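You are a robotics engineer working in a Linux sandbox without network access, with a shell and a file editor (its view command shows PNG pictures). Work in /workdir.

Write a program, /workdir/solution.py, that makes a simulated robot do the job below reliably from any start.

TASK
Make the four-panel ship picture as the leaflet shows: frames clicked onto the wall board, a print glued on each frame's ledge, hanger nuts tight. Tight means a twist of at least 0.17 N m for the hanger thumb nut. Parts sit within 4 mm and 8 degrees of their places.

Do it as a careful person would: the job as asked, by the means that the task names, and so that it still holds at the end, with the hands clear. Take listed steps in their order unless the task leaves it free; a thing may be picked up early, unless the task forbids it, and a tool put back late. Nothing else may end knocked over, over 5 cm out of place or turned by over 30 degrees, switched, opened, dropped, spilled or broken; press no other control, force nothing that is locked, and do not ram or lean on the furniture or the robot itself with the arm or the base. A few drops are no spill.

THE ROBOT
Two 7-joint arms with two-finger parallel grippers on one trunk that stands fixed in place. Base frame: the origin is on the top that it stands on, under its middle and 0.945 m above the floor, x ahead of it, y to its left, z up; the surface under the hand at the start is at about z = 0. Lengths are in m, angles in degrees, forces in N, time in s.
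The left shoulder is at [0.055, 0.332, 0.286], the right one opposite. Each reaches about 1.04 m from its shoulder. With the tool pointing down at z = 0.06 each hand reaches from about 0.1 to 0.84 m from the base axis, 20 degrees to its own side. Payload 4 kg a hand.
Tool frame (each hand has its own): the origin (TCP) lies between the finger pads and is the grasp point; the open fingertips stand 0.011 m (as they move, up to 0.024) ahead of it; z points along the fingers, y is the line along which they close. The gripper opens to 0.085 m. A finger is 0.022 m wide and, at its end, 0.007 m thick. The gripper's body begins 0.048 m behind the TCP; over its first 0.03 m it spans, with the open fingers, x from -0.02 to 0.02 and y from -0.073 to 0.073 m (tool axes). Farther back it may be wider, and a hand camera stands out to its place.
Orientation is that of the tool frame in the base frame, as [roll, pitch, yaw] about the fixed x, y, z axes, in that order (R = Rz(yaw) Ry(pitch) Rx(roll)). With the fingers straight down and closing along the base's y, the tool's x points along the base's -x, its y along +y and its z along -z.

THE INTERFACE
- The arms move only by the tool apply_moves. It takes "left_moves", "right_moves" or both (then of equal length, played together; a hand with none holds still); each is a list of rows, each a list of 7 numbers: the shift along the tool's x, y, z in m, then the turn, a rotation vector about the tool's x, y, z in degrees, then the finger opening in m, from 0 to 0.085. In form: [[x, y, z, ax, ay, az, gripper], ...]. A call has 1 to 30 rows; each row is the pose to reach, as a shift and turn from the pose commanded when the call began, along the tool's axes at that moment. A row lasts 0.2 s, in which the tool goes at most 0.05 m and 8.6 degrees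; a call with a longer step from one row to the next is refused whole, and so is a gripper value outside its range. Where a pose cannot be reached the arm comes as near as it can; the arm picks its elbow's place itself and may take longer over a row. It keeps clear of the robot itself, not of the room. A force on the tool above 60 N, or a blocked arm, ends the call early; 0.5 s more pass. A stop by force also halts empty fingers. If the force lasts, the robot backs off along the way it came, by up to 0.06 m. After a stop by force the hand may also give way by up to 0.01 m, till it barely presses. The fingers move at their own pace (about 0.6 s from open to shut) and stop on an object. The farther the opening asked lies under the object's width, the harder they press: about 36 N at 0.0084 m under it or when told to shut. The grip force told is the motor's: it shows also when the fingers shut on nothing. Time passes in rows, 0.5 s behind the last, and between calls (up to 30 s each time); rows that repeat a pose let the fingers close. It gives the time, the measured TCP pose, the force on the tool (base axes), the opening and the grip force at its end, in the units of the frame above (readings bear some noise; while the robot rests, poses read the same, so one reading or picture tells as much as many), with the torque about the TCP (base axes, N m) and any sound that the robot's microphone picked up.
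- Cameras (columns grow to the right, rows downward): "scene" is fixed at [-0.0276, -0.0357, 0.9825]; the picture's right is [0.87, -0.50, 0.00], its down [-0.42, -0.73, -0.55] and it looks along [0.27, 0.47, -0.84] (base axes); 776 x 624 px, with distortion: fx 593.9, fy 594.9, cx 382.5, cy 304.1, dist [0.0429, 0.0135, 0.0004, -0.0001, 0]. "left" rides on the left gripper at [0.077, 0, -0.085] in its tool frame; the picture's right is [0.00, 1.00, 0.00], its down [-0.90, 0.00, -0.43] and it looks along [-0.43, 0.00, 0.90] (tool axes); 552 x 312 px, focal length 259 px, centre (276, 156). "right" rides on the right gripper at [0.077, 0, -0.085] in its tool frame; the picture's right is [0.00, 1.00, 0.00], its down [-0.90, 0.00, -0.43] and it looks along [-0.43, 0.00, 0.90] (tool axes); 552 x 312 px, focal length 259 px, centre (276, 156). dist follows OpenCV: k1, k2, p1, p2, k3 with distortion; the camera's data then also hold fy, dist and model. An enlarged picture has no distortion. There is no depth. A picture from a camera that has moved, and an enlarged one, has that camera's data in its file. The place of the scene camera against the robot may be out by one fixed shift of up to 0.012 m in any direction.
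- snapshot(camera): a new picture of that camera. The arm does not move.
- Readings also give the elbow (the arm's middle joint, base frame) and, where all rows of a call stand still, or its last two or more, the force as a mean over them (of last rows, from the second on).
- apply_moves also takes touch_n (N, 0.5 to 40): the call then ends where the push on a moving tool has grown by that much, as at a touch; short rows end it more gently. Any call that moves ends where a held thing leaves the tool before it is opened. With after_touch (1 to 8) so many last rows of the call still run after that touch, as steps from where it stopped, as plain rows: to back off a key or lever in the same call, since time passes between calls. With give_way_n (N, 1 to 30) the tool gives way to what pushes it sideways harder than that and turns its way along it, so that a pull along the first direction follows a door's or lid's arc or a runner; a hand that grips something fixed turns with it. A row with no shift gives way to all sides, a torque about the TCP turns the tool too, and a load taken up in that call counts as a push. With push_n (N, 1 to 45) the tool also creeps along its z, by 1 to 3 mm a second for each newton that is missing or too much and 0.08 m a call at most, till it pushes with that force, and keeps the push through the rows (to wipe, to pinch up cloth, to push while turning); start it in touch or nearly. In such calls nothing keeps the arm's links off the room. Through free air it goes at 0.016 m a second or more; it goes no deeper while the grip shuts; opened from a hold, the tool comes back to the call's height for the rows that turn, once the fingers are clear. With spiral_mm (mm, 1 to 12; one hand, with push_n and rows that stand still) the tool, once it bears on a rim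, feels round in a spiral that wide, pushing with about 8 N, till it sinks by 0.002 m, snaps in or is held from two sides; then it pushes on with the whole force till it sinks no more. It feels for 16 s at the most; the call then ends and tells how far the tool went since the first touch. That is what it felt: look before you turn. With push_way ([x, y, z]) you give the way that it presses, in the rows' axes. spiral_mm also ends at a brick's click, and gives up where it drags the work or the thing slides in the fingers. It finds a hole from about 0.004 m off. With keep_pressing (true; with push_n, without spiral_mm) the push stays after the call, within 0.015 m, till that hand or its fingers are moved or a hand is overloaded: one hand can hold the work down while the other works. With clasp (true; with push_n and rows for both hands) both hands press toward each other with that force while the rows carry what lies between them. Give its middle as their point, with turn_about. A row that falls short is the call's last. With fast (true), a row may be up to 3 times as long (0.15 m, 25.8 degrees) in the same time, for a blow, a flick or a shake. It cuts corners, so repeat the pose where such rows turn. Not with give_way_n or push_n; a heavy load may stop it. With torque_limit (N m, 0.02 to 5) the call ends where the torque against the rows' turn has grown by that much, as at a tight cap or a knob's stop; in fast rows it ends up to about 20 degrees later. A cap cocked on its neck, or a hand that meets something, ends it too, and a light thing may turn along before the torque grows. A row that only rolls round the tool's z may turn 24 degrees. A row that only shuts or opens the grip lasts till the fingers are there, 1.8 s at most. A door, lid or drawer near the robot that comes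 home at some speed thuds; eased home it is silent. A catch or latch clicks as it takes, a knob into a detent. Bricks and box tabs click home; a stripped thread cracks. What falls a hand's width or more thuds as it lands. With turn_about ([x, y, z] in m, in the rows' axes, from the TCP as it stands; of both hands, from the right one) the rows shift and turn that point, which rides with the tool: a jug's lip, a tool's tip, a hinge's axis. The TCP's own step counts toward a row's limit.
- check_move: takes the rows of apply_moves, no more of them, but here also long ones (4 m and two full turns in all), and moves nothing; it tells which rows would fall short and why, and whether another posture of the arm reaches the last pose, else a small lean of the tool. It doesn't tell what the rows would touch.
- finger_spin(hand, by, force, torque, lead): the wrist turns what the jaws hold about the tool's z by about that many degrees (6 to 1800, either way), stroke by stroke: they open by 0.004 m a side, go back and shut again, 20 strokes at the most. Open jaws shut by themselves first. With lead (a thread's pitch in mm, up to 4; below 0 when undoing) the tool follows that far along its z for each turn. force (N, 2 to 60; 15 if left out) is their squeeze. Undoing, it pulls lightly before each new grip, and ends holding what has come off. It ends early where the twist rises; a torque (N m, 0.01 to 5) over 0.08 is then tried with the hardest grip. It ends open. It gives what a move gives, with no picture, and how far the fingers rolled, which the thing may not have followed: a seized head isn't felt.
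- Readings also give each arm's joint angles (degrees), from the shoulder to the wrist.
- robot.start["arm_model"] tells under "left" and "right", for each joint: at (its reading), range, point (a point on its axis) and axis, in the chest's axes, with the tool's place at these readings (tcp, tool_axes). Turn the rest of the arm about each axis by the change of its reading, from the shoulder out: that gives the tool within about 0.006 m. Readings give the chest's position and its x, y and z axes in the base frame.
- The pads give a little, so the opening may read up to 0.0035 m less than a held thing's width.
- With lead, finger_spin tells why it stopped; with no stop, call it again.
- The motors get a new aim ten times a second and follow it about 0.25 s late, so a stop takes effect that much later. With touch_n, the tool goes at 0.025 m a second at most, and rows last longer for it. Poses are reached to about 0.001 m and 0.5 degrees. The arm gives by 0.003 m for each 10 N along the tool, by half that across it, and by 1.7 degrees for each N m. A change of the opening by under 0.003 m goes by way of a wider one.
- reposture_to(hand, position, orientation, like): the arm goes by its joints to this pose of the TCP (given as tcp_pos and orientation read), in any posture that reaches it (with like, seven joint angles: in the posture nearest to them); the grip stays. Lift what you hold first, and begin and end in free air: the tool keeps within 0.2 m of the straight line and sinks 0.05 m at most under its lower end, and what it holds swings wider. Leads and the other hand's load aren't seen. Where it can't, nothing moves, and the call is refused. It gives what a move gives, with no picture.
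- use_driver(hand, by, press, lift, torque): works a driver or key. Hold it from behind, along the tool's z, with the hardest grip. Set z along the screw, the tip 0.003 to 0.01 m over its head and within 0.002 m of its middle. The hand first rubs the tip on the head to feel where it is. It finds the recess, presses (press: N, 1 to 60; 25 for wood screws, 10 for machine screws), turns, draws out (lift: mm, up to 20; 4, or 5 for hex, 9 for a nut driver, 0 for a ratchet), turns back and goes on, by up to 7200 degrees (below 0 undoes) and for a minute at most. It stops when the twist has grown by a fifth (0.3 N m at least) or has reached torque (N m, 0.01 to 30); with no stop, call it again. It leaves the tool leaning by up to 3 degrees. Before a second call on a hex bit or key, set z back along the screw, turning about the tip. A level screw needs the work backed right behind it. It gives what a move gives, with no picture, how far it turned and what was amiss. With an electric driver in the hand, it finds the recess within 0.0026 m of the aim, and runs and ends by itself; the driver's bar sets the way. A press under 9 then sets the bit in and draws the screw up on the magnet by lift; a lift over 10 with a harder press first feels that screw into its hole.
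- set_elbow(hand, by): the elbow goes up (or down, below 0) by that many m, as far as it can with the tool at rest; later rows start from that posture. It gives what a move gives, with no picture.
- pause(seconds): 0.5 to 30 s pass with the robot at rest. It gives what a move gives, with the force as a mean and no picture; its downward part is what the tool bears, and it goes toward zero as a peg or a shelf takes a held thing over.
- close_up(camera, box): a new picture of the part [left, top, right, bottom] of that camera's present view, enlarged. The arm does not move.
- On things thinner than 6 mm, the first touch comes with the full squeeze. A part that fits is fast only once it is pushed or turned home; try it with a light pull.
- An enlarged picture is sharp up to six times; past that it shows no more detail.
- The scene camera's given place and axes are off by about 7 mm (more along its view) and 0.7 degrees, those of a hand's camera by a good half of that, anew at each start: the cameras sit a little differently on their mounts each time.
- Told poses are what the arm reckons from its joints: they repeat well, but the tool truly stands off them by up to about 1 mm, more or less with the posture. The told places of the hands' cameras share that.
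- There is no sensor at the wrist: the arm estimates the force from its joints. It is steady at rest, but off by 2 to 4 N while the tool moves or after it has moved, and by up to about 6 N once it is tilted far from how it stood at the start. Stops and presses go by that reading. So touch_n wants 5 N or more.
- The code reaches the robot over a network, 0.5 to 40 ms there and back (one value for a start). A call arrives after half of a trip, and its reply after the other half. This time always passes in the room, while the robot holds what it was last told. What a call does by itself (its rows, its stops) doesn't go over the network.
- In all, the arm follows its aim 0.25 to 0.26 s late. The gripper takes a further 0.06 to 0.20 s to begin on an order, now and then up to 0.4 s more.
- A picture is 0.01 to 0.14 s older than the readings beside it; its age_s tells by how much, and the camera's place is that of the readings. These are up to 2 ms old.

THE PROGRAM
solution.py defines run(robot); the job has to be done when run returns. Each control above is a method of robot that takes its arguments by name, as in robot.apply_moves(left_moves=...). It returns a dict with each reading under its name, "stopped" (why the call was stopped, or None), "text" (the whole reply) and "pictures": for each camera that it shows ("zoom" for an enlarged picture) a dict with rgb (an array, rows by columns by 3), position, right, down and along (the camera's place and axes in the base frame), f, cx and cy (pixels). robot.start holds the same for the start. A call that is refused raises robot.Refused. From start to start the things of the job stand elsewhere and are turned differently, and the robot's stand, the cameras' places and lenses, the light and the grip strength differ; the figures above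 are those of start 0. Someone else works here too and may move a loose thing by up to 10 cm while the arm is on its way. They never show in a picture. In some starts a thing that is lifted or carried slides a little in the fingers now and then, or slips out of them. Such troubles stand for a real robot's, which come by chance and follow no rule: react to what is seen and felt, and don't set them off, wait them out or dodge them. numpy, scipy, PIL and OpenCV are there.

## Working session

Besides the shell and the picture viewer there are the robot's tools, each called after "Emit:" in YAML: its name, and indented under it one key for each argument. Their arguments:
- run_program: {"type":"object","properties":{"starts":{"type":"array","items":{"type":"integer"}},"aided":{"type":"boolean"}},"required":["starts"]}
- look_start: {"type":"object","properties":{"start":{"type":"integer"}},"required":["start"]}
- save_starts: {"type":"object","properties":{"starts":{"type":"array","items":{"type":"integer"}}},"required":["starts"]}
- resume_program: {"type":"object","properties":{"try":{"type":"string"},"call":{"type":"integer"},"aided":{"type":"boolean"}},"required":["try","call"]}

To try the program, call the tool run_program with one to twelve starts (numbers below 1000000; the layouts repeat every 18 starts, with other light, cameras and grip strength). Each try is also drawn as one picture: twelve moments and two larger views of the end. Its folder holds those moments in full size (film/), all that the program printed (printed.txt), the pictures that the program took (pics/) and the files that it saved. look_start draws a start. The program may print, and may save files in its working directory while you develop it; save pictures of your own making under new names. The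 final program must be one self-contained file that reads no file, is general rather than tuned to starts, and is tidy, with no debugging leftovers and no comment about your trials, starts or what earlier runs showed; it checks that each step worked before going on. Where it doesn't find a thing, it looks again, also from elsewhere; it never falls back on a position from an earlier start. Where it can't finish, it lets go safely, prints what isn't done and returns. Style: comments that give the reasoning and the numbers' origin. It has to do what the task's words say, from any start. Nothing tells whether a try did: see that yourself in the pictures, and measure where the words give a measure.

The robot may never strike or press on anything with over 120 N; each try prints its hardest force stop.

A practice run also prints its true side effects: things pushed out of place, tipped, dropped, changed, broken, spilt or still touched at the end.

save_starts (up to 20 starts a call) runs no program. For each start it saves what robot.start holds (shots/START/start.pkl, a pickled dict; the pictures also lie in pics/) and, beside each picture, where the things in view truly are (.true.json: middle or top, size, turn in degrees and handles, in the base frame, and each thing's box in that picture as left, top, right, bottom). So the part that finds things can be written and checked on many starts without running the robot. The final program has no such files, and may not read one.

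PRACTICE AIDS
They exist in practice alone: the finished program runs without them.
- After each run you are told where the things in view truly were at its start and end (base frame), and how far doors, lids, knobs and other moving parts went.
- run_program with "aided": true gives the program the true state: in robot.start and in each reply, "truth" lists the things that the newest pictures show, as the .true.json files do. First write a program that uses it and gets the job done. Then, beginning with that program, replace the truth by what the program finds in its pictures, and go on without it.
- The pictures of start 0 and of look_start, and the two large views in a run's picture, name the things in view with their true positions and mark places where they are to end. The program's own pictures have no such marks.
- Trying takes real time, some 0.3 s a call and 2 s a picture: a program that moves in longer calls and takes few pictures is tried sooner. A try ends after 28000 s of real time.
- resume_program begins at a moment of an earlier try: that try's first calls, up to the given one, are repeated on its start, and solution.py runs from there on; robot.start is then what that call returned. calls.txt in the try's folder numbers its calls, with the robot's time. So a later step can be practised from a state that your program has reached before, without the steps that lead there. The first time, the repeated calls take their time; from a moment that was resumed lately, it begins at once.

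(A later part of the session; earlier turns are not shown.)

```bash
cd /workdir; cat src/70_job.py
```

```text
# ---------------------------------------------------------------- the job

TRIES = 8  # for each step
# How a part goes on the board: its y there, the height of its middle and its choice of turns; the height of
# what then lies under the fingers; from how far above it is pushed home, and how hard; how far off it may look.
Seat = namedtuple("Seat", "y height turns floor clear force slack")
SEATS = {
    # The clips give way at about 10 N.
    FRAME: Seat(SLOT_Y, 0.025, (0, 180), 0.014, 0.012, 18, 0),
    # The fingers come down on the frame's rim; from there the print sinks to the ledge.
    PRINT: Seat(SLOT_Y, 0.0338, (0,), 0.036, 0.008, 6, 0.008),
    # The middle hole, 4 mm off the hanger's middle, goes over the stud, the small one over the pin.
    HANGER: Seat(STUD_Y + 0.004, 0.016, (0,), 0.014, 0.022, 6, 0.0035),
    # The nut slides over the stud's tip till it meets the thread, 6 mm above the hanger.
    NUT: Seat(STUD_Y, 0.031, range(0, 360, 30), 0.018, 0.012, 6, 0.004),
}
# Where a part does not go home, it is offered again this far off: its chamfers catch within 1.5 mm.
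NUDGES = 0.0012 * np.array([[0, 0], [0, 0], [1, 0], [-1, 0], [0, 1], [0, -1]])
# The bottle is taken by its side, and glue comes out with the nozzle down; a second hand takes it by the foot.
FOOT_GRIP = Grip(0.038, 0.06, 0.0325, shift(z=-0.0505) @ turn("z", (90, -90)), np.zeros(2), True)
SIDE_GRIP = GRIPS[BOTTLE][0]._replace(poses=SIDE[None])
NOZZLE = 0.113  # ahead of the TCP in the foot grip
DABS = list(itertools.product((-0.0265, 0.0265), (-0.045, 0, 0.045)))  # on a frame's long ledges
NUT_TURNS = 6  # the thread's pitch is 1 mm


def on_board(x, y, height):
    """Pose in the board's frame; height counts from the bench."""
    return shift(x, y, height - BOARD.size[2] / 2)


def framed(slots):
    """The board with frames on it: they hide much of it, but their edges serve as well."""
    frames = [(rectangle(0.073, 0.148, x, SLOT_Y), 0.0345, 0.014) for x in slots]
    rims = [(rectangle(0.061, 0.136, x, SLOT_Y)[::-1], 0.036, None) for x in slots]
    return Kind(BOARD.name, BOARD.size, 360, wooden, BOARD.loops + frames, rims, faintest=0.025, blur=0.01)


class Job(Mover):
    def __init__(self, robot):
        super().__init__(robot)
        self.scene = robot.start["pictures"]["scene"]
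        self.board = self.gluer = self.bottle_home = None
        self.glued = set()
        self.parts = {}  # (kind, x on the board): the part fitted there

    def steps(self):
        """(what, how, ...) in the leaflet's order."""
        steps = [("look the bench over", self.survey)]
        steps += [("click on frame %d" % (i + 1), self.mount, FRAME, x) for i, x in enumerate(SLOTS)]
        steps += [("glue the ledges", self.glue), ("put the glue back", self.put_bottle_back)]
        for name, x in zip(PRINTS, SLOTS):
            steps += [("lay the " + name, self.mount, PRINT, x, name), ("press the " + name, self.press_print, x)]
        steps += [("put on hanger %d" % (i + 1), self.mount, HANGER, x) for i, x in enumerate(STUDS)]
        for i, x in enumerate(STUDS):
            steps += [("put on nut %d" % (i + 1), self.mount, NUT, x), ("tighten nut %d" % (i + 1), self.tighten, x)]
        return steps

    def attempt(self, what, how, *args):
        for tried in range(TRIES):
            try:
                if tried:
                    self.recover()
                how(*args)
                return True
            except Exception as trouble:  # also a refused call, or a fit that finds nothing to work on
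                print("%s: %s" % (what, trouble))
        return False

    def recover(self):
        """Empties both hands and takes them up from the work."""
        for arm in self.arms:
            arm.line(rest=3)
            if arm.held is not None and not arm.holds(arm.hold):
                thing, arm.held = arm.held, None
                thing.pose, thing.doubtful = arm.pose @ thing.pose, True
                thing.pose = flat(*thing.pose[:2, 3], thing.size[2] / 2, yaw_of(thing.pose))
                self.room.things.append(thing)
            if arm.held is None and arm.squeeze > 3:
                arm.grip(min(arm.opening + 0.01, OPEN))
            if arm.held is None and arm.pose[2, 3] < 0.09:
                arm.back_off()
        for arm in self.arms:
            if arm.held is not None and arm.held.kind is BOTTLE:
                self.put_bottle_back()
            elif arm.held is not None:
                self.set_down(arm, np.concatenate(self.spots(arm.held, arm.pose)[:3]))

    def survey(self):
        self.scout.survey(self.scene)
        self.board = next(thing for thing in self.room.things if thing.kind is BOARD)

    # ------------------------------------------------------------ putting parts on the board

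    def see_board(self):
        """Measures the board anew, with an empty hand: each click and each turn shifts it a little."""
        board = self.board
        arm, _ = self.scout.look(board.pose[:3, 3], 0.36)
        view = arm.picture(board.kind, board.pose)
        _, pose, share, _ = view.locate(board, board.pose, 0.008, SLIDING, self.room.over(board, board.pose))
        if share > CLEAR and board not in self.scout.lost:
            board.pose = pose
        elif not self.scout.seek(board):
            raise Trouble("the wall board is not to be seen")
        for part, place in self.fitted.items():
            part.pose = board.pose @ place

    def board_from(self, arm):
        """The board's pose as it shows from close by, which shares the arm's error.

        The hand's load hides much, so what is known of the board's place counts a good deal.
        """
        board = self.board
        _, pose, share, _ = arm.picture().locate(board, board.pose, 0.001, SLIDING / 10, self.room.over(board, board.pose))
        return pose if share > CLEAR else board.pose

    def see_load(self, arm):
        """Measures how the held part sits. Its height and lean are only believed if it has clearly slid."""
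        part = arm.held
        view = arm.picture(part.kind, arm.pose @ part.pose)
        view.load, guess = [], view.tool @ part.pose
        pads = part.pose[[0, 2, 1], :3]  # it slides in the plane of the pads
        near = view.locate(part, guess, 0.003, plane=pads)
        far = view.locate(part, guess, min(0.015, part.kind.radius / 3), plane=pads)
        far = view.locate(part, far.pose, 0.003, plane=pads)
        matches, pose, share, _ = near if near.merit > 0.88 * far.merit else far
        if share < SURE:
            raise Trouble("the %s does not show in the fingers" % part.name)
        change = inverse(guess) @ pose
        lean, sunk = rotvec_of(change) @ pads[2], change[2, 3]
        lean *= abs(np.radians(lean)) * part.kind.radius > 0.0025
        sunk *= abs(sunk) > 0.0015
        pose = guess @ nudge(np.r_[change[:2, 3], sunk, lean * pads[2]])
        part.pose = inverse(view.tool) @ adjust(matches, pose, SLIDING)

    def offer(self, part, places):
        """Brings a part to one of its places on the board and pushes it down there; gives the arm."""
        seat = SEATS[part.kind]
        arm = self.fetch(part, self.board.pose @ places)
        place = places[self.carry_to(arm, self.board.pose @ places)]

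        def home():
            """A frame is heard to click. Any other part that is caught stands 5 mm high or more."""
            return "snap" in arm.text if part.kind is FRAME else abs(arm.pose[2, 3] - tool[2, 3]) < 0.0028

        for nudge_by in NUDGES:
            target = shift(*nudge_by) @ self.board_from(arm) @ place
            self.see_load(arm)
            tool = target @ inverse(part.pose)
            tool[2, 3] += max(seat.floor - fingertips(tool, arm.hold.width)[:, 2].min(), 0)
            arm.creep(shift(z=seat.clear) @ tool)
            arm.true_up(shift(z=seat.clear) @ tool)
            arm.creep(shift(z=-seat.clear - 0.006) @ arm.aim, seat.force)
            if not home() and part.kind is not PRINT:
                arm.press(seat.force + 6, rest=5, spiral_mm=3)
            if home():
                return arm
            arm.line(LIFT @ tool)
        raise Trouble("the %s does not go home" % part.name)

    def sits(self, part, place):
        miss = inverse(self.board.pose @ place) @ part.pose
        return (norm(miss[:3, 3]) < SEATS[part.kind].slack and tilt_of(miss) < 10
                and (part.kind is NUT or abs(yaw_of(miss)) < 8))

    def count_in(self, part, place):
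        self.fitted[part], self.parts[part.kind, place[0, 3]] = place, part
        part.pose = self.board.pose @ place
        if part.kind is FRAME:
            self.board.kind = framed([x for kind, x in self.parts if kind is FRAME])

    def mount(self, kind, x, name=None):
        """Puts a part on the board, at x along it, and looks whether it stays there when it is let go."""
        if (kind, x) in self.parts:
            return
        places = on_board(x, SEATS[kind].y, SEATS[kind].height) @ turn("z", SEATS[kind].turns)
        self.see_board()
        part = self.choose(kind, self.board.pose @ places[0], name)
        if not self.sits(part, places[0]):
            arm = self.offer(part, places)
            self.release(arm, arm.hold.width + 0.005)  # between two frames there is no room for more
            if kind is FRAME:
                self.count_in(part, places[0])
            arm.back_off()
            part.pose = self.board.pose @ places[0]
            if kind is not FRAME and self.scout.inspect(part) and not self.sits(part, places[0]):
                part.doubtful = True
                raise Trouble("the %s does not sit in its place" % part.name)
        self.count_in(part, places[0])

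    def feel(self, part, opening):
        """Sets the fingertips on a part's top and gives the arm, and how much higher that is than it should be."""
        grip = pinch(part.kind, (opening,) * 3, part.size[2], range(0, 360, 30), (0,), 48)
        tools, plans = part.pose @ grip.poses, []
        for arm in self.arms:
            costs, joints = arm.postures(np.stack([LIFT @ tools, tools], 1), opening,
                                         skip=[self.board, *self.fitted, arm.other])
            costs += grip.costs + arm.other.cost_of_parking
            plans.append(Plan(costs.min(), arm, grip, tools[costs.argmin()], joints[costs.argmin()]))
        cost, arm, _, tool, joints = min(plans, key=lambda plan: plan.cost)
        if not np.isfinite(cost):
            raise Trouble("the %s is out of reach" % part.name)
        arm.other.park()
        arm.travel(joints)
        arm.line(shift(z=0.012) @ tool, opening)
        arm.creep(shift(z=-0.006) @ tool)
        return arm, arm.pose[2, 3] - tool[2, 3]

    def press_print(self, x):
        """Presses a print onto its glue. One that is felt to lie on the rim is drawn to the frame's middle."""
        part = self.parts[PRINT, x]
        arm, high = self.feel(part, 0.036)
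        if high > 0.002:
            arm.lift()
            self.see_board()
            seat = part.pose
            self.scout.inspect(part)
            seen, part.pose = flat(*part.pose[:2, 3], seat[2, 3], yaw_of(part.pose)), seat
            arm, _ = self.feel(part, 0.036)
            arm.press(5, seat @ inverse(seen) @ arm.aim)
            arm.lift()
            raise Trouble("the %s lay %.1f mm high" % (part.name, 1000 * high))
        arm.press(10, rest=10)
        arm.lift()

    def turning_plan(self, nut):
        """How the nut is best turned, in strokes as long as wrist and room allow; and their length."""
        grip, plans = GRIPS[NUT][0], []
        for arm, stroke in itertools.product(self.arms, (150, 120, 90, 60)):
            tools = nut.pose @ turn("z", np.arange(0, -stroke - 1, -15)) @ grip.poses[:, None]
            costs, joints = arm.postures(np.concatenate([LIFT @ tools[:, :1], tools], 1), grip.wide,
                                         skip=[self.board, *self.fitted, arm.other])
            costs += grip.costs + arm.other.cost_of_parking + 2000 / stroke
            plans.append((Plan(costs.min(), arm, grip, grip.poses[costs.argmin()], joints[costs.argmin()]), stroke))
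        return min(plans, key=lambda plan: plan[0].cost)

    def tighten(self, x):
        """Runs the nut down, then turns on with the hardest grip till the pads slip on it.

        The arm's reading of the twist errs by more than the 0.17 N m that is asked for, but slipping can be
        felt: the nut's corners then force the fingers open by up to 1.8 mm. That takes 0.3 N m or more.
        """
        nut = self.parts[NUT, x]
        self.see_board()
        seat = nut.pose
        if not (self.scout.inspect(nut) and gap(nut.pose, seat) < 0.003):
            nut.pose = seat
        nut.pose = flat(*nut.pose[:2, 3], 0.018 + NUT.size[2] / 2, yaw_of(seat))  # where it ends, on the hanger
        (cost, arm, grip, pose, joints), stroke = self.turning_plan(nut)
        if not np.isfinite(cost):
            raise Trouble("no hand can turn the nut")
        arm.other.park()
        arm.grip(grip.wide)
        arm.travel(joints)
        if arm.creep(nut.pose @ pose) > 0.002:
            raise Trouble("the fingers met something by the nut")

        def sweep(angles):
            """Clockwise about the stud, and down with its pitch. Gives the fingers' opening at the end."""
            if arm.through([nut.pose @ flat(0, 0, -angle / 360000, -angle) @ pose for angle in angles]):
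                raise Trouble("the hand was stopped by the nut")
            return arm.opening

        angles, slipped = np.linspace(0, stroke, stroke // 8 + 2), False
        for turned in np.arange(0, NUT_TURNS + 3, stroke / 360):
            nearly_down = turned + stroke / 360 > NUT_TURNS - 0.3
            arm.grip(0.0 if nearly_down else grip.shut)
            if not arm.holds(grip):
                raise Trouble("the nut is not between the fingers")
            least = arm.opening
            for steps in angles[1:, None] if nearly_down else [angles[1:]]:
                least = min(least, sweep(steps))
                slipped = nearly_down and arm.opening > least + 0.0007  # two steps of the reading
                if slipped:
                    break
            arm.grip(grip.wide)
            if slipped:
                break
            sweep(angles[-2::-1])
        else:
            raise Trouble("the nut does not get tight")
        arm.lift()
        arm, high = self.feel(nut, 0.01)
        arm.lift()
        if high > 0.002:
            raise Trouble("the nut is stuck %.1f mm over the hanger" % (1000 * high))

    # ------------------------------------------------------------ gluing

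    def hand_over(self, giver, grip):
        """The other hand takes the bottle in that grip, in free air between the arms; the nozzle points sideways."""
        bottle, taker, far = giver.held, giver.other, shift(z=-0.13)
        outward = np.sign(self.gluer.other.chain.foot[1])
        meetings = np.array([shift(x, y, z) @ turn("z", outward * bearing) @ turn("y", dip) @ turn("z", roll)
                             for x, y, z, bearing, dip, roll in itertools.product(
                                 (0.3, 0.38), (-0.05, 0.05), (0.25, 0.35), (60, 90, 120), (90, 115), (140, 180, 220))])
        tools = meetings @ inverse(bottle.pose)
        costs, giving = giver.postures(np.stack([tools, tools @ far], 1), grip.wide, skip=[taker])
        plans = []
        for pose in grip.poses:
            more, taking = taker.postures(np.stack([meetings @ pose @ far, meetings @ pose], 1), grip.wide, skip=[giver])
            best = (costs + more).argmin()
            plans.append((costs[best] + more[best], pose, giving[best], taking[best]))
        cost, pose, giving, taking = min(plans, key=lambda plan: plan[0])
        if not np.isfinite(cost):
            raise Trouble("the hands find no place to meet")
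        giver.travel(giving)
        taker.grip(grip.wide)
        taker.travel(taking)
        taker.line(giver.pose @ bottle.pose @ pose @ shift(z=-0.05))
        if taker.creep(giver.pose @ bottle.pose @ pose, 8) < 0.003:
            taker.grip(grip.shut)
        if not taker.holds(grip):
            taker.grip(grip.wide)
            taker.line(taker.aim @ far)
            taker.park()
            raise Trouble("the %s hand did not get the bottle" % taker.side)
        taker.held, taker.hold, bottle.pose, giver.held = bottle, grip, inverse(pose), None
        giver.grip(giver.hold.wide)
        giver.line(giver.aim @ far)
        giver.park()

    def nozzle_plan(self, arm, x):
        """How the arm best holds the nozzle to a frame's ledges: pose is that of the tool at the frame's middle.

        The fingers centre the bottle along the line that they close along, so that should cross the ledge.
        """
        choices = list(itertools.product(range(0, 360, 45), (0, 15, -15, 30, -30)))
        poses = np.array([turn("z", b) @ turn("y", tilt) @ shift(z=NOZZLE) @ DOWN for b, tilt in choices])
        points = [on_board(x, SLOT_Y, 0.09)] + [on_board(x + u, SLOT_Y + v, 0.031) for u, v in DABS]
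        costs, joints = arm.postures(self.board.pose @ points @ poses[:, None], FOOT_GRIP.width, skip=[arm.other])
        costs += [10 * abs(np.cos(np.radians(b))) + 2 * TILT_COST * tilt ** 2 for b, tilt in choices]
        return Plan(costs.min(), arm, FOOT_GRIP, poses[costs.argmin()], joints[costs.argmin()])

    def glue(self):
        self.see_board()
        bottle = self.choose(BOTTLE, self.board.pose)
        plans = [self.plan(bottle, bottle.pose, [bottle.pose], arms=[arm.other]) for arm in self.arms]
        costs = [plan.cost + sum(self.nozzle_plan(arm, x).cost for x in SLOTS) for arm, plan in zip(self.arms, plans)]
        if not np.isfinite(min(costs)):
            raise Trouble("the glue cannot be brought to the frames")
        arm = self.gluer = self.arms[np.argmin(costs)]
        plan = plans[np.argmin(costs)]
        bottle.pose = bottle.pose @ plan.pose @ inverse(SIDE)  # it is round: count its turn from the grip
        try:
            self.pick(bottle, plan._replace(pose=SIDE))
        finally:
            if self.bottle_home is None and arm.other.held is bottle:
                self.bottle_home = level(inverse(LIFT) @ arm.other.aim @ bottle.pose)
        self.hand_over(arm.other, FOOT_GRIP)
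        for x in SLOTS:
            if x not in self.glued:
                self.dab(arm, x)
                self.glued.add(x)

    def dab(self, arm, x):
        """The nozzle leaves a dab wherever it touches; each touch also tells how far it stands out."""
        plan = self.nozzle_plan(arm, x)
        arm.travel(plan.joints)
        board = self.board_from(arm)
        tools = [board @ on_board(x + u, SLOT_Y + v, 0.031) @ plan.pose for u, v in DABS]
        tools.sort(key=lambda tool: -tool[:3, 3] @ tool[:3, 0])  # toward the camera's side first
        out = 0.0
        for tool in tools:
            arm.line(tool @ shift(z=-0.018 - out))
            if not arm.creep(tool @ shift(z=0.012), 5):
                raise Trouble("the nozzle missed the ledge")
            out = max((inverse(arm.pose) @ tool)[2, 3], 0)
            arm.line(tool @ shift(z=-0.018 - out))
        arm.line(LIFT @ (tools[-1] + tools[-2]) / 2)
        frame = board @ on_board(x, SLOT_Y, 0.025)
        if arm.picture(FRAME, frame).dabs(frame) < 2:  # the bottle hides the others
            raise Trouble("no glue shows on the ledge")

    def put_bottle_back(self):
        if self.gluer.held is not None:
            self.hand_over(self.gluer, SIDE_GRIP)
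        if self.gluer.other.held is not None:
            self.set_down(self.gluer.other, [self.bottle_home])

    def clear_hands(self):
        self.recover()
        for arm in self.arms:
            arm.park()


def run(robot):
    job = Job(robot)
    steps = job.steps()
    while steps and job.attempt(*steps[0]):
        steps.pop(0)
    job.attempt("clear the hands", job.clear_hands)
    print("Not done: " + "; ".join(step[0] for step in steps) if steps else "The ship picture is finished.")
```

```bash
cd /workdir; cat src/10_head.py src/15_parts.py src/30_arm.py
```

```text
"""Builds the four-panel ship picture: frames, glue, prints, hangers, nuts.

Lengths are in m, angles in degrees, forces in N. A pose is a 4 x 4 matrix in the base frame.
"""
import itertools
from collections import Counter, namedtuple
from functools import cached_property

import cv2
import numpy as np
from scipy import ndimage
from scipy.optimize import least_squares
from scipy.spatial.transform import Rotation

UP = np.array([0.0, 0.0, 1.0])


class Trouble(Exception):
    """A step did not work out; the caller may try it again."""


# ---------------------------------------------------------------- poses

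def turn(axis, degrees):
    """Pose(s) turned about the axis 'x', 'y' or 'z'."""
    angle = np.radians(np.asarray(degrees, float))
    i, j = {"x": (1, 2), "y": (2, 0), "z": (0, 1)}[axis]
    pose = np.tile(np.eye(4), angle.shape + (1, 1))
    pose[..., i, i] = pose[..., j, j] = np.cos(angle)
    pose[..., j, i] = np.sin(angle)
    pose[..., i, j] = -np.sin(angle)
    return pose


def shift(x=0.0, y=0.0, z=0.0):
    pose = np.eye(4)
    pose[:3, 3] = x, y, z
    return pose


def flat(x, y, z, yaw):
    """Pose of a thing that lies level."""
    return shift(x, y, z) @ turn("z", yaw)


def pose_of(position, rotation):
    pose = shift(*position)
    pose[:3, :3] = rotation
    return pose


def inverse(pose):
    return np.linalg.inv(pose)


def carry(pose, points):
    """Points given in the pose's own frame, in the frame that the pose is given in."""
    return np.asarray(points, float) @ pose[:3, :3].T + pose[:3, 3]


def yaw_of(pose):
    return np.degrees(np.arctan2(pose[1, 0], pose[0, 0]))


def tilt_of(pose):
    return np.degrees(np.arccos(min(pose[2, 2], 1.0)))


def level(pose):
    return flat(*pose[:3, 3], yaw_of(pose))


def wrap(degrees, period=360.0):
    return (degrees + period / 2) % period - period / 2


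def rotvec_of(pose):
    return Rotation.from_matrix(pose[:3, :3]).as_rotvec(degrees=True)


def norm(vectors):
    return np.linalg.norm(vectors, axis=-1)


def gap(a, b):
    """Level distance between two poses."""
    return norm(a[:2, 3] - b[:2, 3])


# Tool pointing straight down, closing along y, its camera on the -x side.
DOWN = turn("y", 180)


# ---------------------------------------------------------------- the parts

def rectangle(width, length, x=0.0, y=0.0):
    return np.array([[-1, -1], [1, -1], [1, 1], [-1, 1]]) * [width / 2, length / 2] + [x, y]


def circle(diameter, x=0.0, y=0.0, corners=20):
    angle = np.linspace(0, 2 * np.pi, corners, endpoint=False)
    return np.c_[np.cos(angle), np.sin(angle)] * diameter / 2 + [x, y]


def ramp(value, low, high):
    return np.clip((value - low) / (high - low), 0, 1)


class Kind:
    """A sort of thing: its box, its edges and its colour.

    loops are (corners, top, foot), heights over the underside; the first is the outline, the others
    are of another colour; steps are loops within one colour. A hole's corners run clockwise. foot is
    None where only the top edge shows. colour rates pixels by (red - green) and (green - blue), both as parts of the brightness,
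    and by the brightness; the bench is (0, 0, 1). The thing looks the same every period degrees.
    """

    def __init__(self, name, size, period=180, colour=None, loops=(), steps=(), rests_at=0.0,
                 faintest=0.02, blur=0.0003):
        self.name, self.size, self.period, self.colour = name, np.array(size), period, colour
        self.loops = loops or [(rectangle(*size[:2]), size[2], 0.0)]
        self.rests_at = rests_at  # height of its underside as it is laid out
        self.faintest = faintest  # the least contrast that counts as an edge
        self.blur = blur  # the most that a search may blur it: close edges bear little, grain and pictures need much
        self.radius = norm(self.size[:2]) / 2
        samples = []  # points on the edges; the edge's direction; the way to the side face's other edge
        for corners, top, foot in [*self.loops, *steps]:
            for a, b in zip(corners, np.roll(corners, -1, 0)):
                along = np.r_[b - a, 0] / norm(b - a)
                count = int(norm(b - a) / np.clip(self.radius / 20, 0.0015, 0.005)) + 1
                for part in (np.arange(count) + 1) / (count + 1):
                    for z, other in [(top, top)] if foot is None else [(top, foot), (foot, top)]:
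                        samples.append([[*(a + part * (b - a)), z - size[2] / 2], along, UP * (other - z)])
        self.points, self.tangents, self.sides = np.swapaxes(samples, 0, 1)

    def edges(self, eye, focal):
        """Points, directions and worth of the edges seen from eye. The two of a thin side face run together."""
        sight = eye - self.points
        facing = (np.cross(self.tangents, UP) * sight).sum(1) / norm(sight)
        side = facing * norm(self.sides) * focal / norm(sight)  # its width in pixels
        seen = (side > 0.6) | (self.sides[:, 2] <= 0)
        return self.points[seen], self.tangents[seen], np.where((side > 0.6) & (side < 2.5), 0.25, 1)[seen]


class Round(Kind):
    """A thing of pieces round its z axis, each given by the (radius, height) of its corners."""

    def __init__(self, name, size, colour, loops, pieces):
        super().__init__(name, size, 1, colour, loops, blur=0.01)
        angle = np.radians(np.arange(0, 360, 10))
        outward = np.c_[np.cos(angle), np.sin(angle), 0 * angle]
        self.skins = []  # grids of points and their normals
        for piece in pieces:
            piece, rings = np.array(piece) - [0, size[2] / 2], []
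            slopes = np.r_[-np.pi / 2, -np.arctan2(*np.diff(piece, axis=0).T), np.pi / 2]
            for i, corner in enumerate(piece):
                rings += [(*corner, slope) for slope in np.linspace(slopes[i], slopes[i + 1], 4)]
                if i + 1 < len(piece):
                    count = int(norm(piece[i + 1] - corner) / 0.002)
                    rings += [(*p, slopes[i + 1]) for p in np.linspace(corner, piece[i + 1], count + 2)[1:-1]]
            radius, z, slope = np.array(rings).T[:, :, None, None]
            self.skins.append((radius * outward + z * UP, np.cos(slope) * outward + np.sin(slope) * UP))

    def edges(self, eye, focal):
        """Its outline is where the skin turns away from the eye."""
        points, tangents = [], []
        for skin, normals in self.skins:
            facing = (normals * (eye - skin)).sum(-1)
            turns = (facing * np.roll(facing, 1, 1) < 0) | (facing * np.vstack([facing[:1], facing[:-1]]) < 0)
            points.append(skin[turns])
            tangents.append(np.cross(normals[turns], eye - skin[turns]))
        points, tangents = np.vstack(points), np.vstack(tangents)
        sight = points + np.arange(0.005, 0.1, 0.005)[:, None, None] * (eye - points) / norm(eye - points)[:, None]
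        inside = (norm(sight[..., :2]) < self.size[0] / 2 - 0.002) & (np.abs(sight[..., 2] + 0.023) < 0.037)
        seen = ~inside.any(0)  # the body hides what lies behind it
        return points[seen], tangents[seen] / norm(tangents[seen])[:, None], np.ones(seen.sum())


def wooden(red, yellow, bright):
    return ramp(red + yellow, 0.1, 0.26)


def brassy(red, yellow, bright):
    return ramp(yellow, 0.22, 0.45)


def printed(red, yellow, bright):
    """The prints are blue all over, but for the red ship."""
    return np.maximum(ramp(-yellow, 0.03, 0.13), ramp(red - yellow, 0.1, 0.3))


# All sizes are measured on the parts; a frame's outline lies under a chamfer of 1.5 mm.
# The board's x runs along its row of frames, its y to the edge
# with the studs; each frame clicks over two clips.
SLOTS = (np.arange(4) - 1.5) * 0.089
SLOT_Y = -0.018
CLIPS = list(itertools.product(SLOTS, (SLOT_Y - 0.0505, SLOT_Y + 0.0505)))
STUDS = (-0.12, 0.12)
STUD_Y = 0.0905
BOARD = Kind("board", (0.37, 0.2, 0.014), 360, wooden,
             [(rectangle(0.37, 0.2), 0.014, 0.0)] + [(rectangle(0.0443, 0.0183, *at), 0.0197, 0.014) for at in CLIPS],
             faintest=0.035, blur=0.01)  # its grain has faint edges everywhere
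FRAME = Kind("frame", (0.073, 0.148, 0.022), 180, lambda red, yellow, bright: ramp(-red - yellow, 0.06, 0.24),
             [(rectangle(0.073, 0.148), 0.0205, 0.0), (rectangle(0.045, 0.12)[::-1], 0.017, 0.0)],
             [(rectangle(0.061, 0.136)[::-1], 0.022, 0.017)])
PRINT = Kind("print", (0.058, 0.133, 0.005), 180, printed, rests_at=0.018, blur=0.01)
HANGER = Kind("hanger", (0.022, 0.052, 0.004), 360, brassy, [(rectangle(0.0214, 0.0514), 0.004, 0.0)] + [
    (circle(d + 0.0002, 0, y)[::-1], 0.004, 0.0) for d, y in ((0.009, 0.017), (0.0075, -0.004), (0.0056, -0.018))])
NUT = Kind("nut", (0.025, 0.025, 0.014), 30, brassy,
           [(circle(0.0252, corners=12), 0.014, 0.0), (circle(0.0065)[::-1], 0.014, None)])
BOTTLE = Round("glue bottle", (0.038, 0.038, 0.125), lambda red, yellow, bright: ramp(-yellow, 0.15, 0.33),
               [(circle(0.019), 0.095, None), (circle(0.038), 0.075, 0.0)],  # found by its violet cap
               [[(0.0165, 0), (0.019, 0.003), (0.019, 0.072), (0.0165, 0.079), (0.011, 0.085)],
                [(0.0099, 0.0857), (0.0099, 0.0955), (0.0041, 0.1), (0.0015, 0.126)]])
HANGER_REST = Kind("hanger rest", (0.024, 0.15, 0.01), 180, wooden, blur=0.01)
PRINT_REST = Kind("print rest", (0.082, 0.157, 0.008))  # the share of its base under one print
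LEAFLET = Kind("leaflet", (0.3, 0.42, 0.002), blur=0.01)
LEAFLET_FOOT = Kind("leaflet", (0.03, 0.42, 0.006), 180,  # the white strip along its lower edge
                    lambda red, yellow, bright: ramp(-red - yellow, 0.02, 0.09) * ramp(bright, 0.6, 0.9))
LEAN = turn("y", -62) @ shift(0.15)  # from the middle of the leaflet's foot to that of its sheet


class Thing:
    """Something on the bench; its pose is that of the middle of its box."""

    def __init__(self, kind, pose, name=None):
        self.kind, self.pose, self.size, self.name = kind, pose, kind.size, name or kind.name
        self.doubtful = kind in (HANGER, PRINT)  # needs a close look; from afar their ends look alike
        self.eyes = []  # where it was looked at from: a look that is repeated is taken from elsewhere
        self.motifs = Counter()  # of a print: how many views showed which
        self.marks = []  # of a print: points of its picture, and their looks, from each close view

    def identify(self, view, votes=1):
        """Names a print after what most views of it have shown, and turns its pose to have y to the sky."""
        if self.kind is PRINT and not self.marks:
            motif, self.pose = view.motif(self.pose)
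            self.motifs[motif] += votes
            self.name = self.motifs.most_common(1)[0][0]

    def learn(self, view):
        if self.kind is PRINT and len(self.marks) < 3:
            self.marks.append(view.marks(self.pose))

    @property
    def foot(self):
        return self.pose[2, 3] - self.size[2] / 2

    @property
    def top(self):
        return self.pose[2, 3] + self.size[2] / 2


# ---------------------------------------------------------------- moving an arm

OPEN = 0.085
BACK = shift(z=-0.08)  # the tool comes to a thing, and leaves it, along its own axis
LIFT = shift(z=0.06)  # what it holds goes straight up and down
WORK_MARGIN = 0.009  # free distance asked of a working pose
WAY_MARGIN = 0.025  # and of the way there
CAMERA = shift(0.077, 0, -0.0844) @ turn("y", -25.5) @ turn("z", 90)  # in the tool frame
JOINT_WEIGHTS = np.array([1, 1, 1, 1, 0.6, 0.8, 0.4])  # what a degree of each joint costs


class Arm:
    def __init__(self, robot, side, room):
        self.robot, self.side, self.room = robot, side, room
        self.chain = Chain(robot.start, side)
        outward = np.sign(self.chain.foot[1])
        self.home = np.array([70 * outward, -5, 0, 100, 0, 85, 70 * outward]) * self.chain.signs
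        self.mount = np.eye(4)  # where the camera truly sits, from where it is told to
        self.tint = None  # the bench's colour in that camera
        self.held = None  # the thing between the fingers; its pose is then given in the tool frame
        self.hold = None  # the Grip that it is held in
        self.bias = np.zeros(3)  # from the TCP as it is read to where the camera's told place has it
        self.read(robot.start)
        self.aim = self.pose  # the pose last commanded: rows count from it
        self.order = OPEN  # the opening last commanded
        room.arms.append(self)

    def read(self, reply):
        rotation = Rotation.from_euler("xyz", reply[self.side + "_orientation"], degrees=True)
        self.pose = pose_of(reply[self.side + "_tcp_pos"] + self.bias, rotation.as_matrix())
        self.joints = np.array(reply[self.side + "_joint angles"], float)
        self.opening = reply[self.side + "_gripper_width"]
        self.squeeze = reply[self.side + "_grip_force"]
        self.text = reply["text"]
        return reply

    @property
    def other(self):
        return next(arm for arm in self.room.arms if arm is not self)

    @property
    def load(self):
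        return NO_LOAD if self.held is None else box_balls(self.held.pose, self.held.size)

    @property
    def cost_of_parking(self):
        return 0.03 * np.abs(self.joints - self.home) @ JOINT_WEIGHTS

    def capsules(self, joints):
        places, tool = (a[0] for a in self.chain.forward(joints))
        return ((places[0] * [1, 1, 0], places[1], 0.055), (places[1], places[3], 0.07),
                (places[3], places[5], 0.07), (places[5], tool[:3, 3], 0.11))

    def postures(self, poses, opening=OPEN, load=NO_LOAD, skip=()):
        """Rates m sequences of k tool poses (m, k, 4, 4) that are to be gone through in line.

        Gives each one's cost (inf if it cannot be done) and the best joints for its first pose.
        """
        poses = np.asarray(poses)
        elbows, flips = np.repeat(Chain.ELBOWS, 2), np.tile([1.0, -1.0], len(Chain.ELBOWS))
        joints = self.chain.solve(poses[:, None], elbows[:, None], flips[:, None])
        slack = self.chain.slack(joints).min(-1)
        good = slack > 4
        good &= (np.abs(np.diff(np.nan_to_num(joints), axis=2)) < 70).all((2, 3))
        free = np.zeros(good.shape)
        if good.any():
            free[good] = self.room.clearance(self, joints[good].reshape(-1, 7), hand_balls(opening, load),
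                                             True, skip).reshape(good.sum(), -1).min(1)
        way = np.abs(np.nan_to_num(joints[:, :, 0]) - self.joints) @ JOINT_WEIGHTS
        cost = (0.03 * way + 0.08 * np.abs(elbows) + 0.6 * np.maximum(15 - slack, 0)
                + 500 * np.maximum(WAY_MARGIN - free, 0))
        cost[~good | (free < WORK_MARGIN)] = np.inf
        best, each = cost.argmin(1), np.arange(len(poses))
        return cost[each, best], joints[each, best, 0]

    def route(self, goal):
        """Postures between which straight moves of the joints lead to the goal in free air."""
        balls = hand_balls(self.opening, self.load)
        start = self.joints
        ends = np.minimum(self.room.clearance(self, [start, goal], balls) - 0.003, WAY_MARGIN)

        def free(froms, tos):
            # Near either end the way may be as tight as that end is.
            part = np.linspace(0, 1, 26)[:, None]
            joints = (froms[:, None] + part * (tos - froms)[:, None]).reshape(-1, 7)
            eased = [e + 0.001 * np.maximum(np.abs(joints - q).max(1) - 8, 0)
                     for e, q in zip(ends, (start, goal))]
            need = np.minimum(np.minimum(*eased), WAY_MARGIN)
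            return (self.room.clearance(self, joints, balls) >= need).reshape(len(froms), -1).all(1)

        def length(a, b):
            return norm((a - b) * JOINT_WEIGHTS)

        if free(start[None], goal[None])[0]:
            return [goal]
        random = np.random.default_rng(0)
        for spread in (12, 25, 45, 70):
            vias = start + random.random((150, 1)) * (goal - start) + random.normal(0, spread, (150, 7))
            vias = np.clip(vias, self.chain.limits[:, 0] + 8, self.chain.limits[:, 1] - 8)
            vias = vias[(self.room.clearance(self, vias, balls) > WAY_MARGIN) & (vias[:, 3] > 20)]
            if not len(vias):
                continue
            out = free(np.tile(start, (len(vias), 1)), vias)
            home = free(vias, np.tile(goal, (len(vias), 1)))
            if (out & home).any():
                return [min(vias[out & home], key=lambda v: length(start, v) + length(v, goal)), goal]
            pairs = sorted(itertools.product(vias[out], vias[home]),
                           key=lambda p: length(start, p[0]) + length(*p) + length(p[1], goal))[:200]
            if pairs:
                joined = free(*np.swapaxes(pairs, 0, 1))
                if joined.any():
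                    return [*pairs[joined.argmax()], goal]
        raise Trouble("no free way for the %s arm" % self.side)

    def hop(self, goal):
        """One straight move of the joints, halved while it is more than reposture_to takes."""
        part = np.linspace(0, 1, 13)[:, None]
        tool = self.chain.forward(self.joints + part * (goal - self.joints))[1]
        path = tool[:, :3, 3]
        bulge = norm(path - path[0] - part * (path[-1] - path[0])).max()
        sag = min(path[0, 2], path[-1, 2]) - path[:, 2].min()
        size = np.abs((goal - self.joints) * JOINT_WEIGHTS).max()
        if bulge < 0.12 and sag < 0.03 and size < 75:
            try:
                angles = Rotation.from_matrix(tool[-1, :3, :3]).as_euler("xyz", degrees=True)
                reply = self.read(self.robot.reposture_to(
                    hand=self.side, position=(path[-1] - self.bias).tolist(),
                    orientation=angles.tolist(), like=goal.tolist()))
            except self.robot.Refused as refusal:
                if size < 15:
                    raise Trouble("a move of the %s arm was refused: %s" % (self.side, refusal))
            else:
                self.aim = self.pose if reply["stopped"] else tool[-1]
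                if reply["stopped"]:
                    raise Trouble("the %s arm was stopped: %s" % (self.side, reply["stopped"]))
                return
        self.hop((self.joints + goal) / 2)
        self.hop(goal)

    def travel(self, goal):
        """Goes to a posture; fingers and load first come straight up from between the things."""
        balls = hand_balls(self.opening, self.load)
        lowest = (carry(self.pose, balls[:, :3])[:, 2] - balls[:, 3]).min()
        if lowest < Room.CLUTTER:
            self.line(shift(z=Room.CLUTTER + 0.02 - lowest) @ self.aim)
        if np.abs(goal - self.joints).max() > 0.3:
            for joints in self.route(goal):
                self.hop(joints)

    def rows(self, rows, **options):
        """Plays rows; gives why they were stopped, if they were."""
        reply = self.read(self.robot.apply_moves(**{self.side + "_moves": rows}, **options))
        self.order = rows[-1][6]
        if reply["stopped"] or "push_n" in options or "out of reach" in self.text:
            self.aim = self.pose
        else:
            last = Rotation.from_rotvec(rows[-1][3:6], degrees=True).as_matrix()
            self.aim = self.aim @ pose_of(rows[-1][:3], last)
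        return reply["stopped"]

    def line(self, pose=None, opening=None, step=0.03, rest=0, **options):
        """Takes the tool straight to a pose. With options a stop is told, otherwise it is trouble."""
        pose = self.aim if pose is None else pose
        opening = self.order if opening is None else opening
        while True:
            move = inverse(self.aim) @ pose
            whole = np.r_[move[:3, 3], rotvec_of(move)]
            count = int(max(norm(whole[:3]) / step, norm(whole[3:]) / 8) + 1)
            rows = [[*(whole * min((i + 1) / count, 1)).tolist(), float(opening)]
                    for i in range(count + rest)]
            stopped = self.rows(rows[:30], **options)
            if stopped and not options:
                raise Trouble("the %s arm was stopped: %s" % (self.side, stopped))
            if stopped or len(rows) <= 30 or "out of reach" in self.text:
                return stopped

    def through(self, poses, **options):
        """Plays up to 30 poses, a row each."""
        moves = inverse(self.aim) @ poses
        return self.rows([[*move[:3, 3].tolist(), *rotvec_of(move).tolist(), self.order] for move in moves], **options)

    def creep(self, pose, force=6):
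        """Goes slowly toward a pose; gives by how much it fell short, because it touched something."""
        stopped = self.line(pose, step=0.004, touch_n=force)
        if stopped and "as was asked" not in stopped:
            raise Trouble("the %s arm was stopped: %s" % (self.side, stopped))
        return norm((self.pose - pose)[:3, 3]) if stopped else 0.0

    def true_up(self, pose):
        """Friction leaves the tool up to 1 mm and half a degree off its aim; aims past the pose by that."""
        for _ in range(2):
            miss = inverse(self.pose) @ pose
            if gap(self.pose, pose) > 0.0005 or norm(rotvec_of(miss)) > 0.4:
                self.line(self.aim @ miss)

    def grip(self, opening):
        self.line(opening=opening)

    def holds(self, grip):
        """Whether the fingers have stopped on something as wide as the grip expects. The pads give 3.5 mm."""
        return max(grip.shut + 0.001, grip.width - 0.004) < self.opening < grip.width + 0.003

    def lift(self):
        self.line(LIFT @ self.aim)

    def press(self, force, pose=None, **options):
        """Bears straight down with a force, on the spot or along the way to a pose."""
        self.line(pose, step=0.001, push_n=force, push_way=(-self.pose[2, :3]).tolist(), **options)

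    def back_off(self):
        self.line(self.aim @ BACK)

    def park(self):
        """Folds the arm up on its own side, where it hides nothing and hinders nobody."""
        if np.abs(self.joints - self.home).max() > 10:
            self.travel(self.home)

    def picture(self, kind=None, pose=None):
        """A view through the hand camera; enlarged, if a thing is given, to that and 10 mm round it."""
        whole = self.robot.start["pictures"][self.side]
        size = frame = np.array(whole["rgb"].shape[1::-1])
        if kind is not None:
            corners = np.array(list(itertools.product((-1, 1), repeat=3))) * (kind.size / 2 + [0.01, 0.01, 0])
            seen = carry(inverse(self.pose @ CAMERA @ self.mount) @ pose, corners)
            pixels = np.clip(frame / 2 + whole["f"] * seen[:, :2] / np.maximum(seen[:, 2:], 0.01), 0, frame)
            size = np.clip((np.ptp(pixels, axis=0) / frame).max(), 1 / 6, 1) * frame
        if size[0] > 0.9 * frame[0]:
            view = View(self.robot.snapshot(camera=self.side)["pictures"][self.side], self)
        else:
            corner = np.clip((pixels.min(0) + pixels.max(0) - size) / 2, 0, frame - size)
            box = np.rint([*corner, *(corner + size)]).astype(int).tolist()
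            view = View(self.robot.close_up(camera=self.side, box=box)["pictures"]["zoom"], self)
        self.bias += 0.25 * (view.tool - self.pose)[:3, 3]
        self.pose = view.tool
        return view
```

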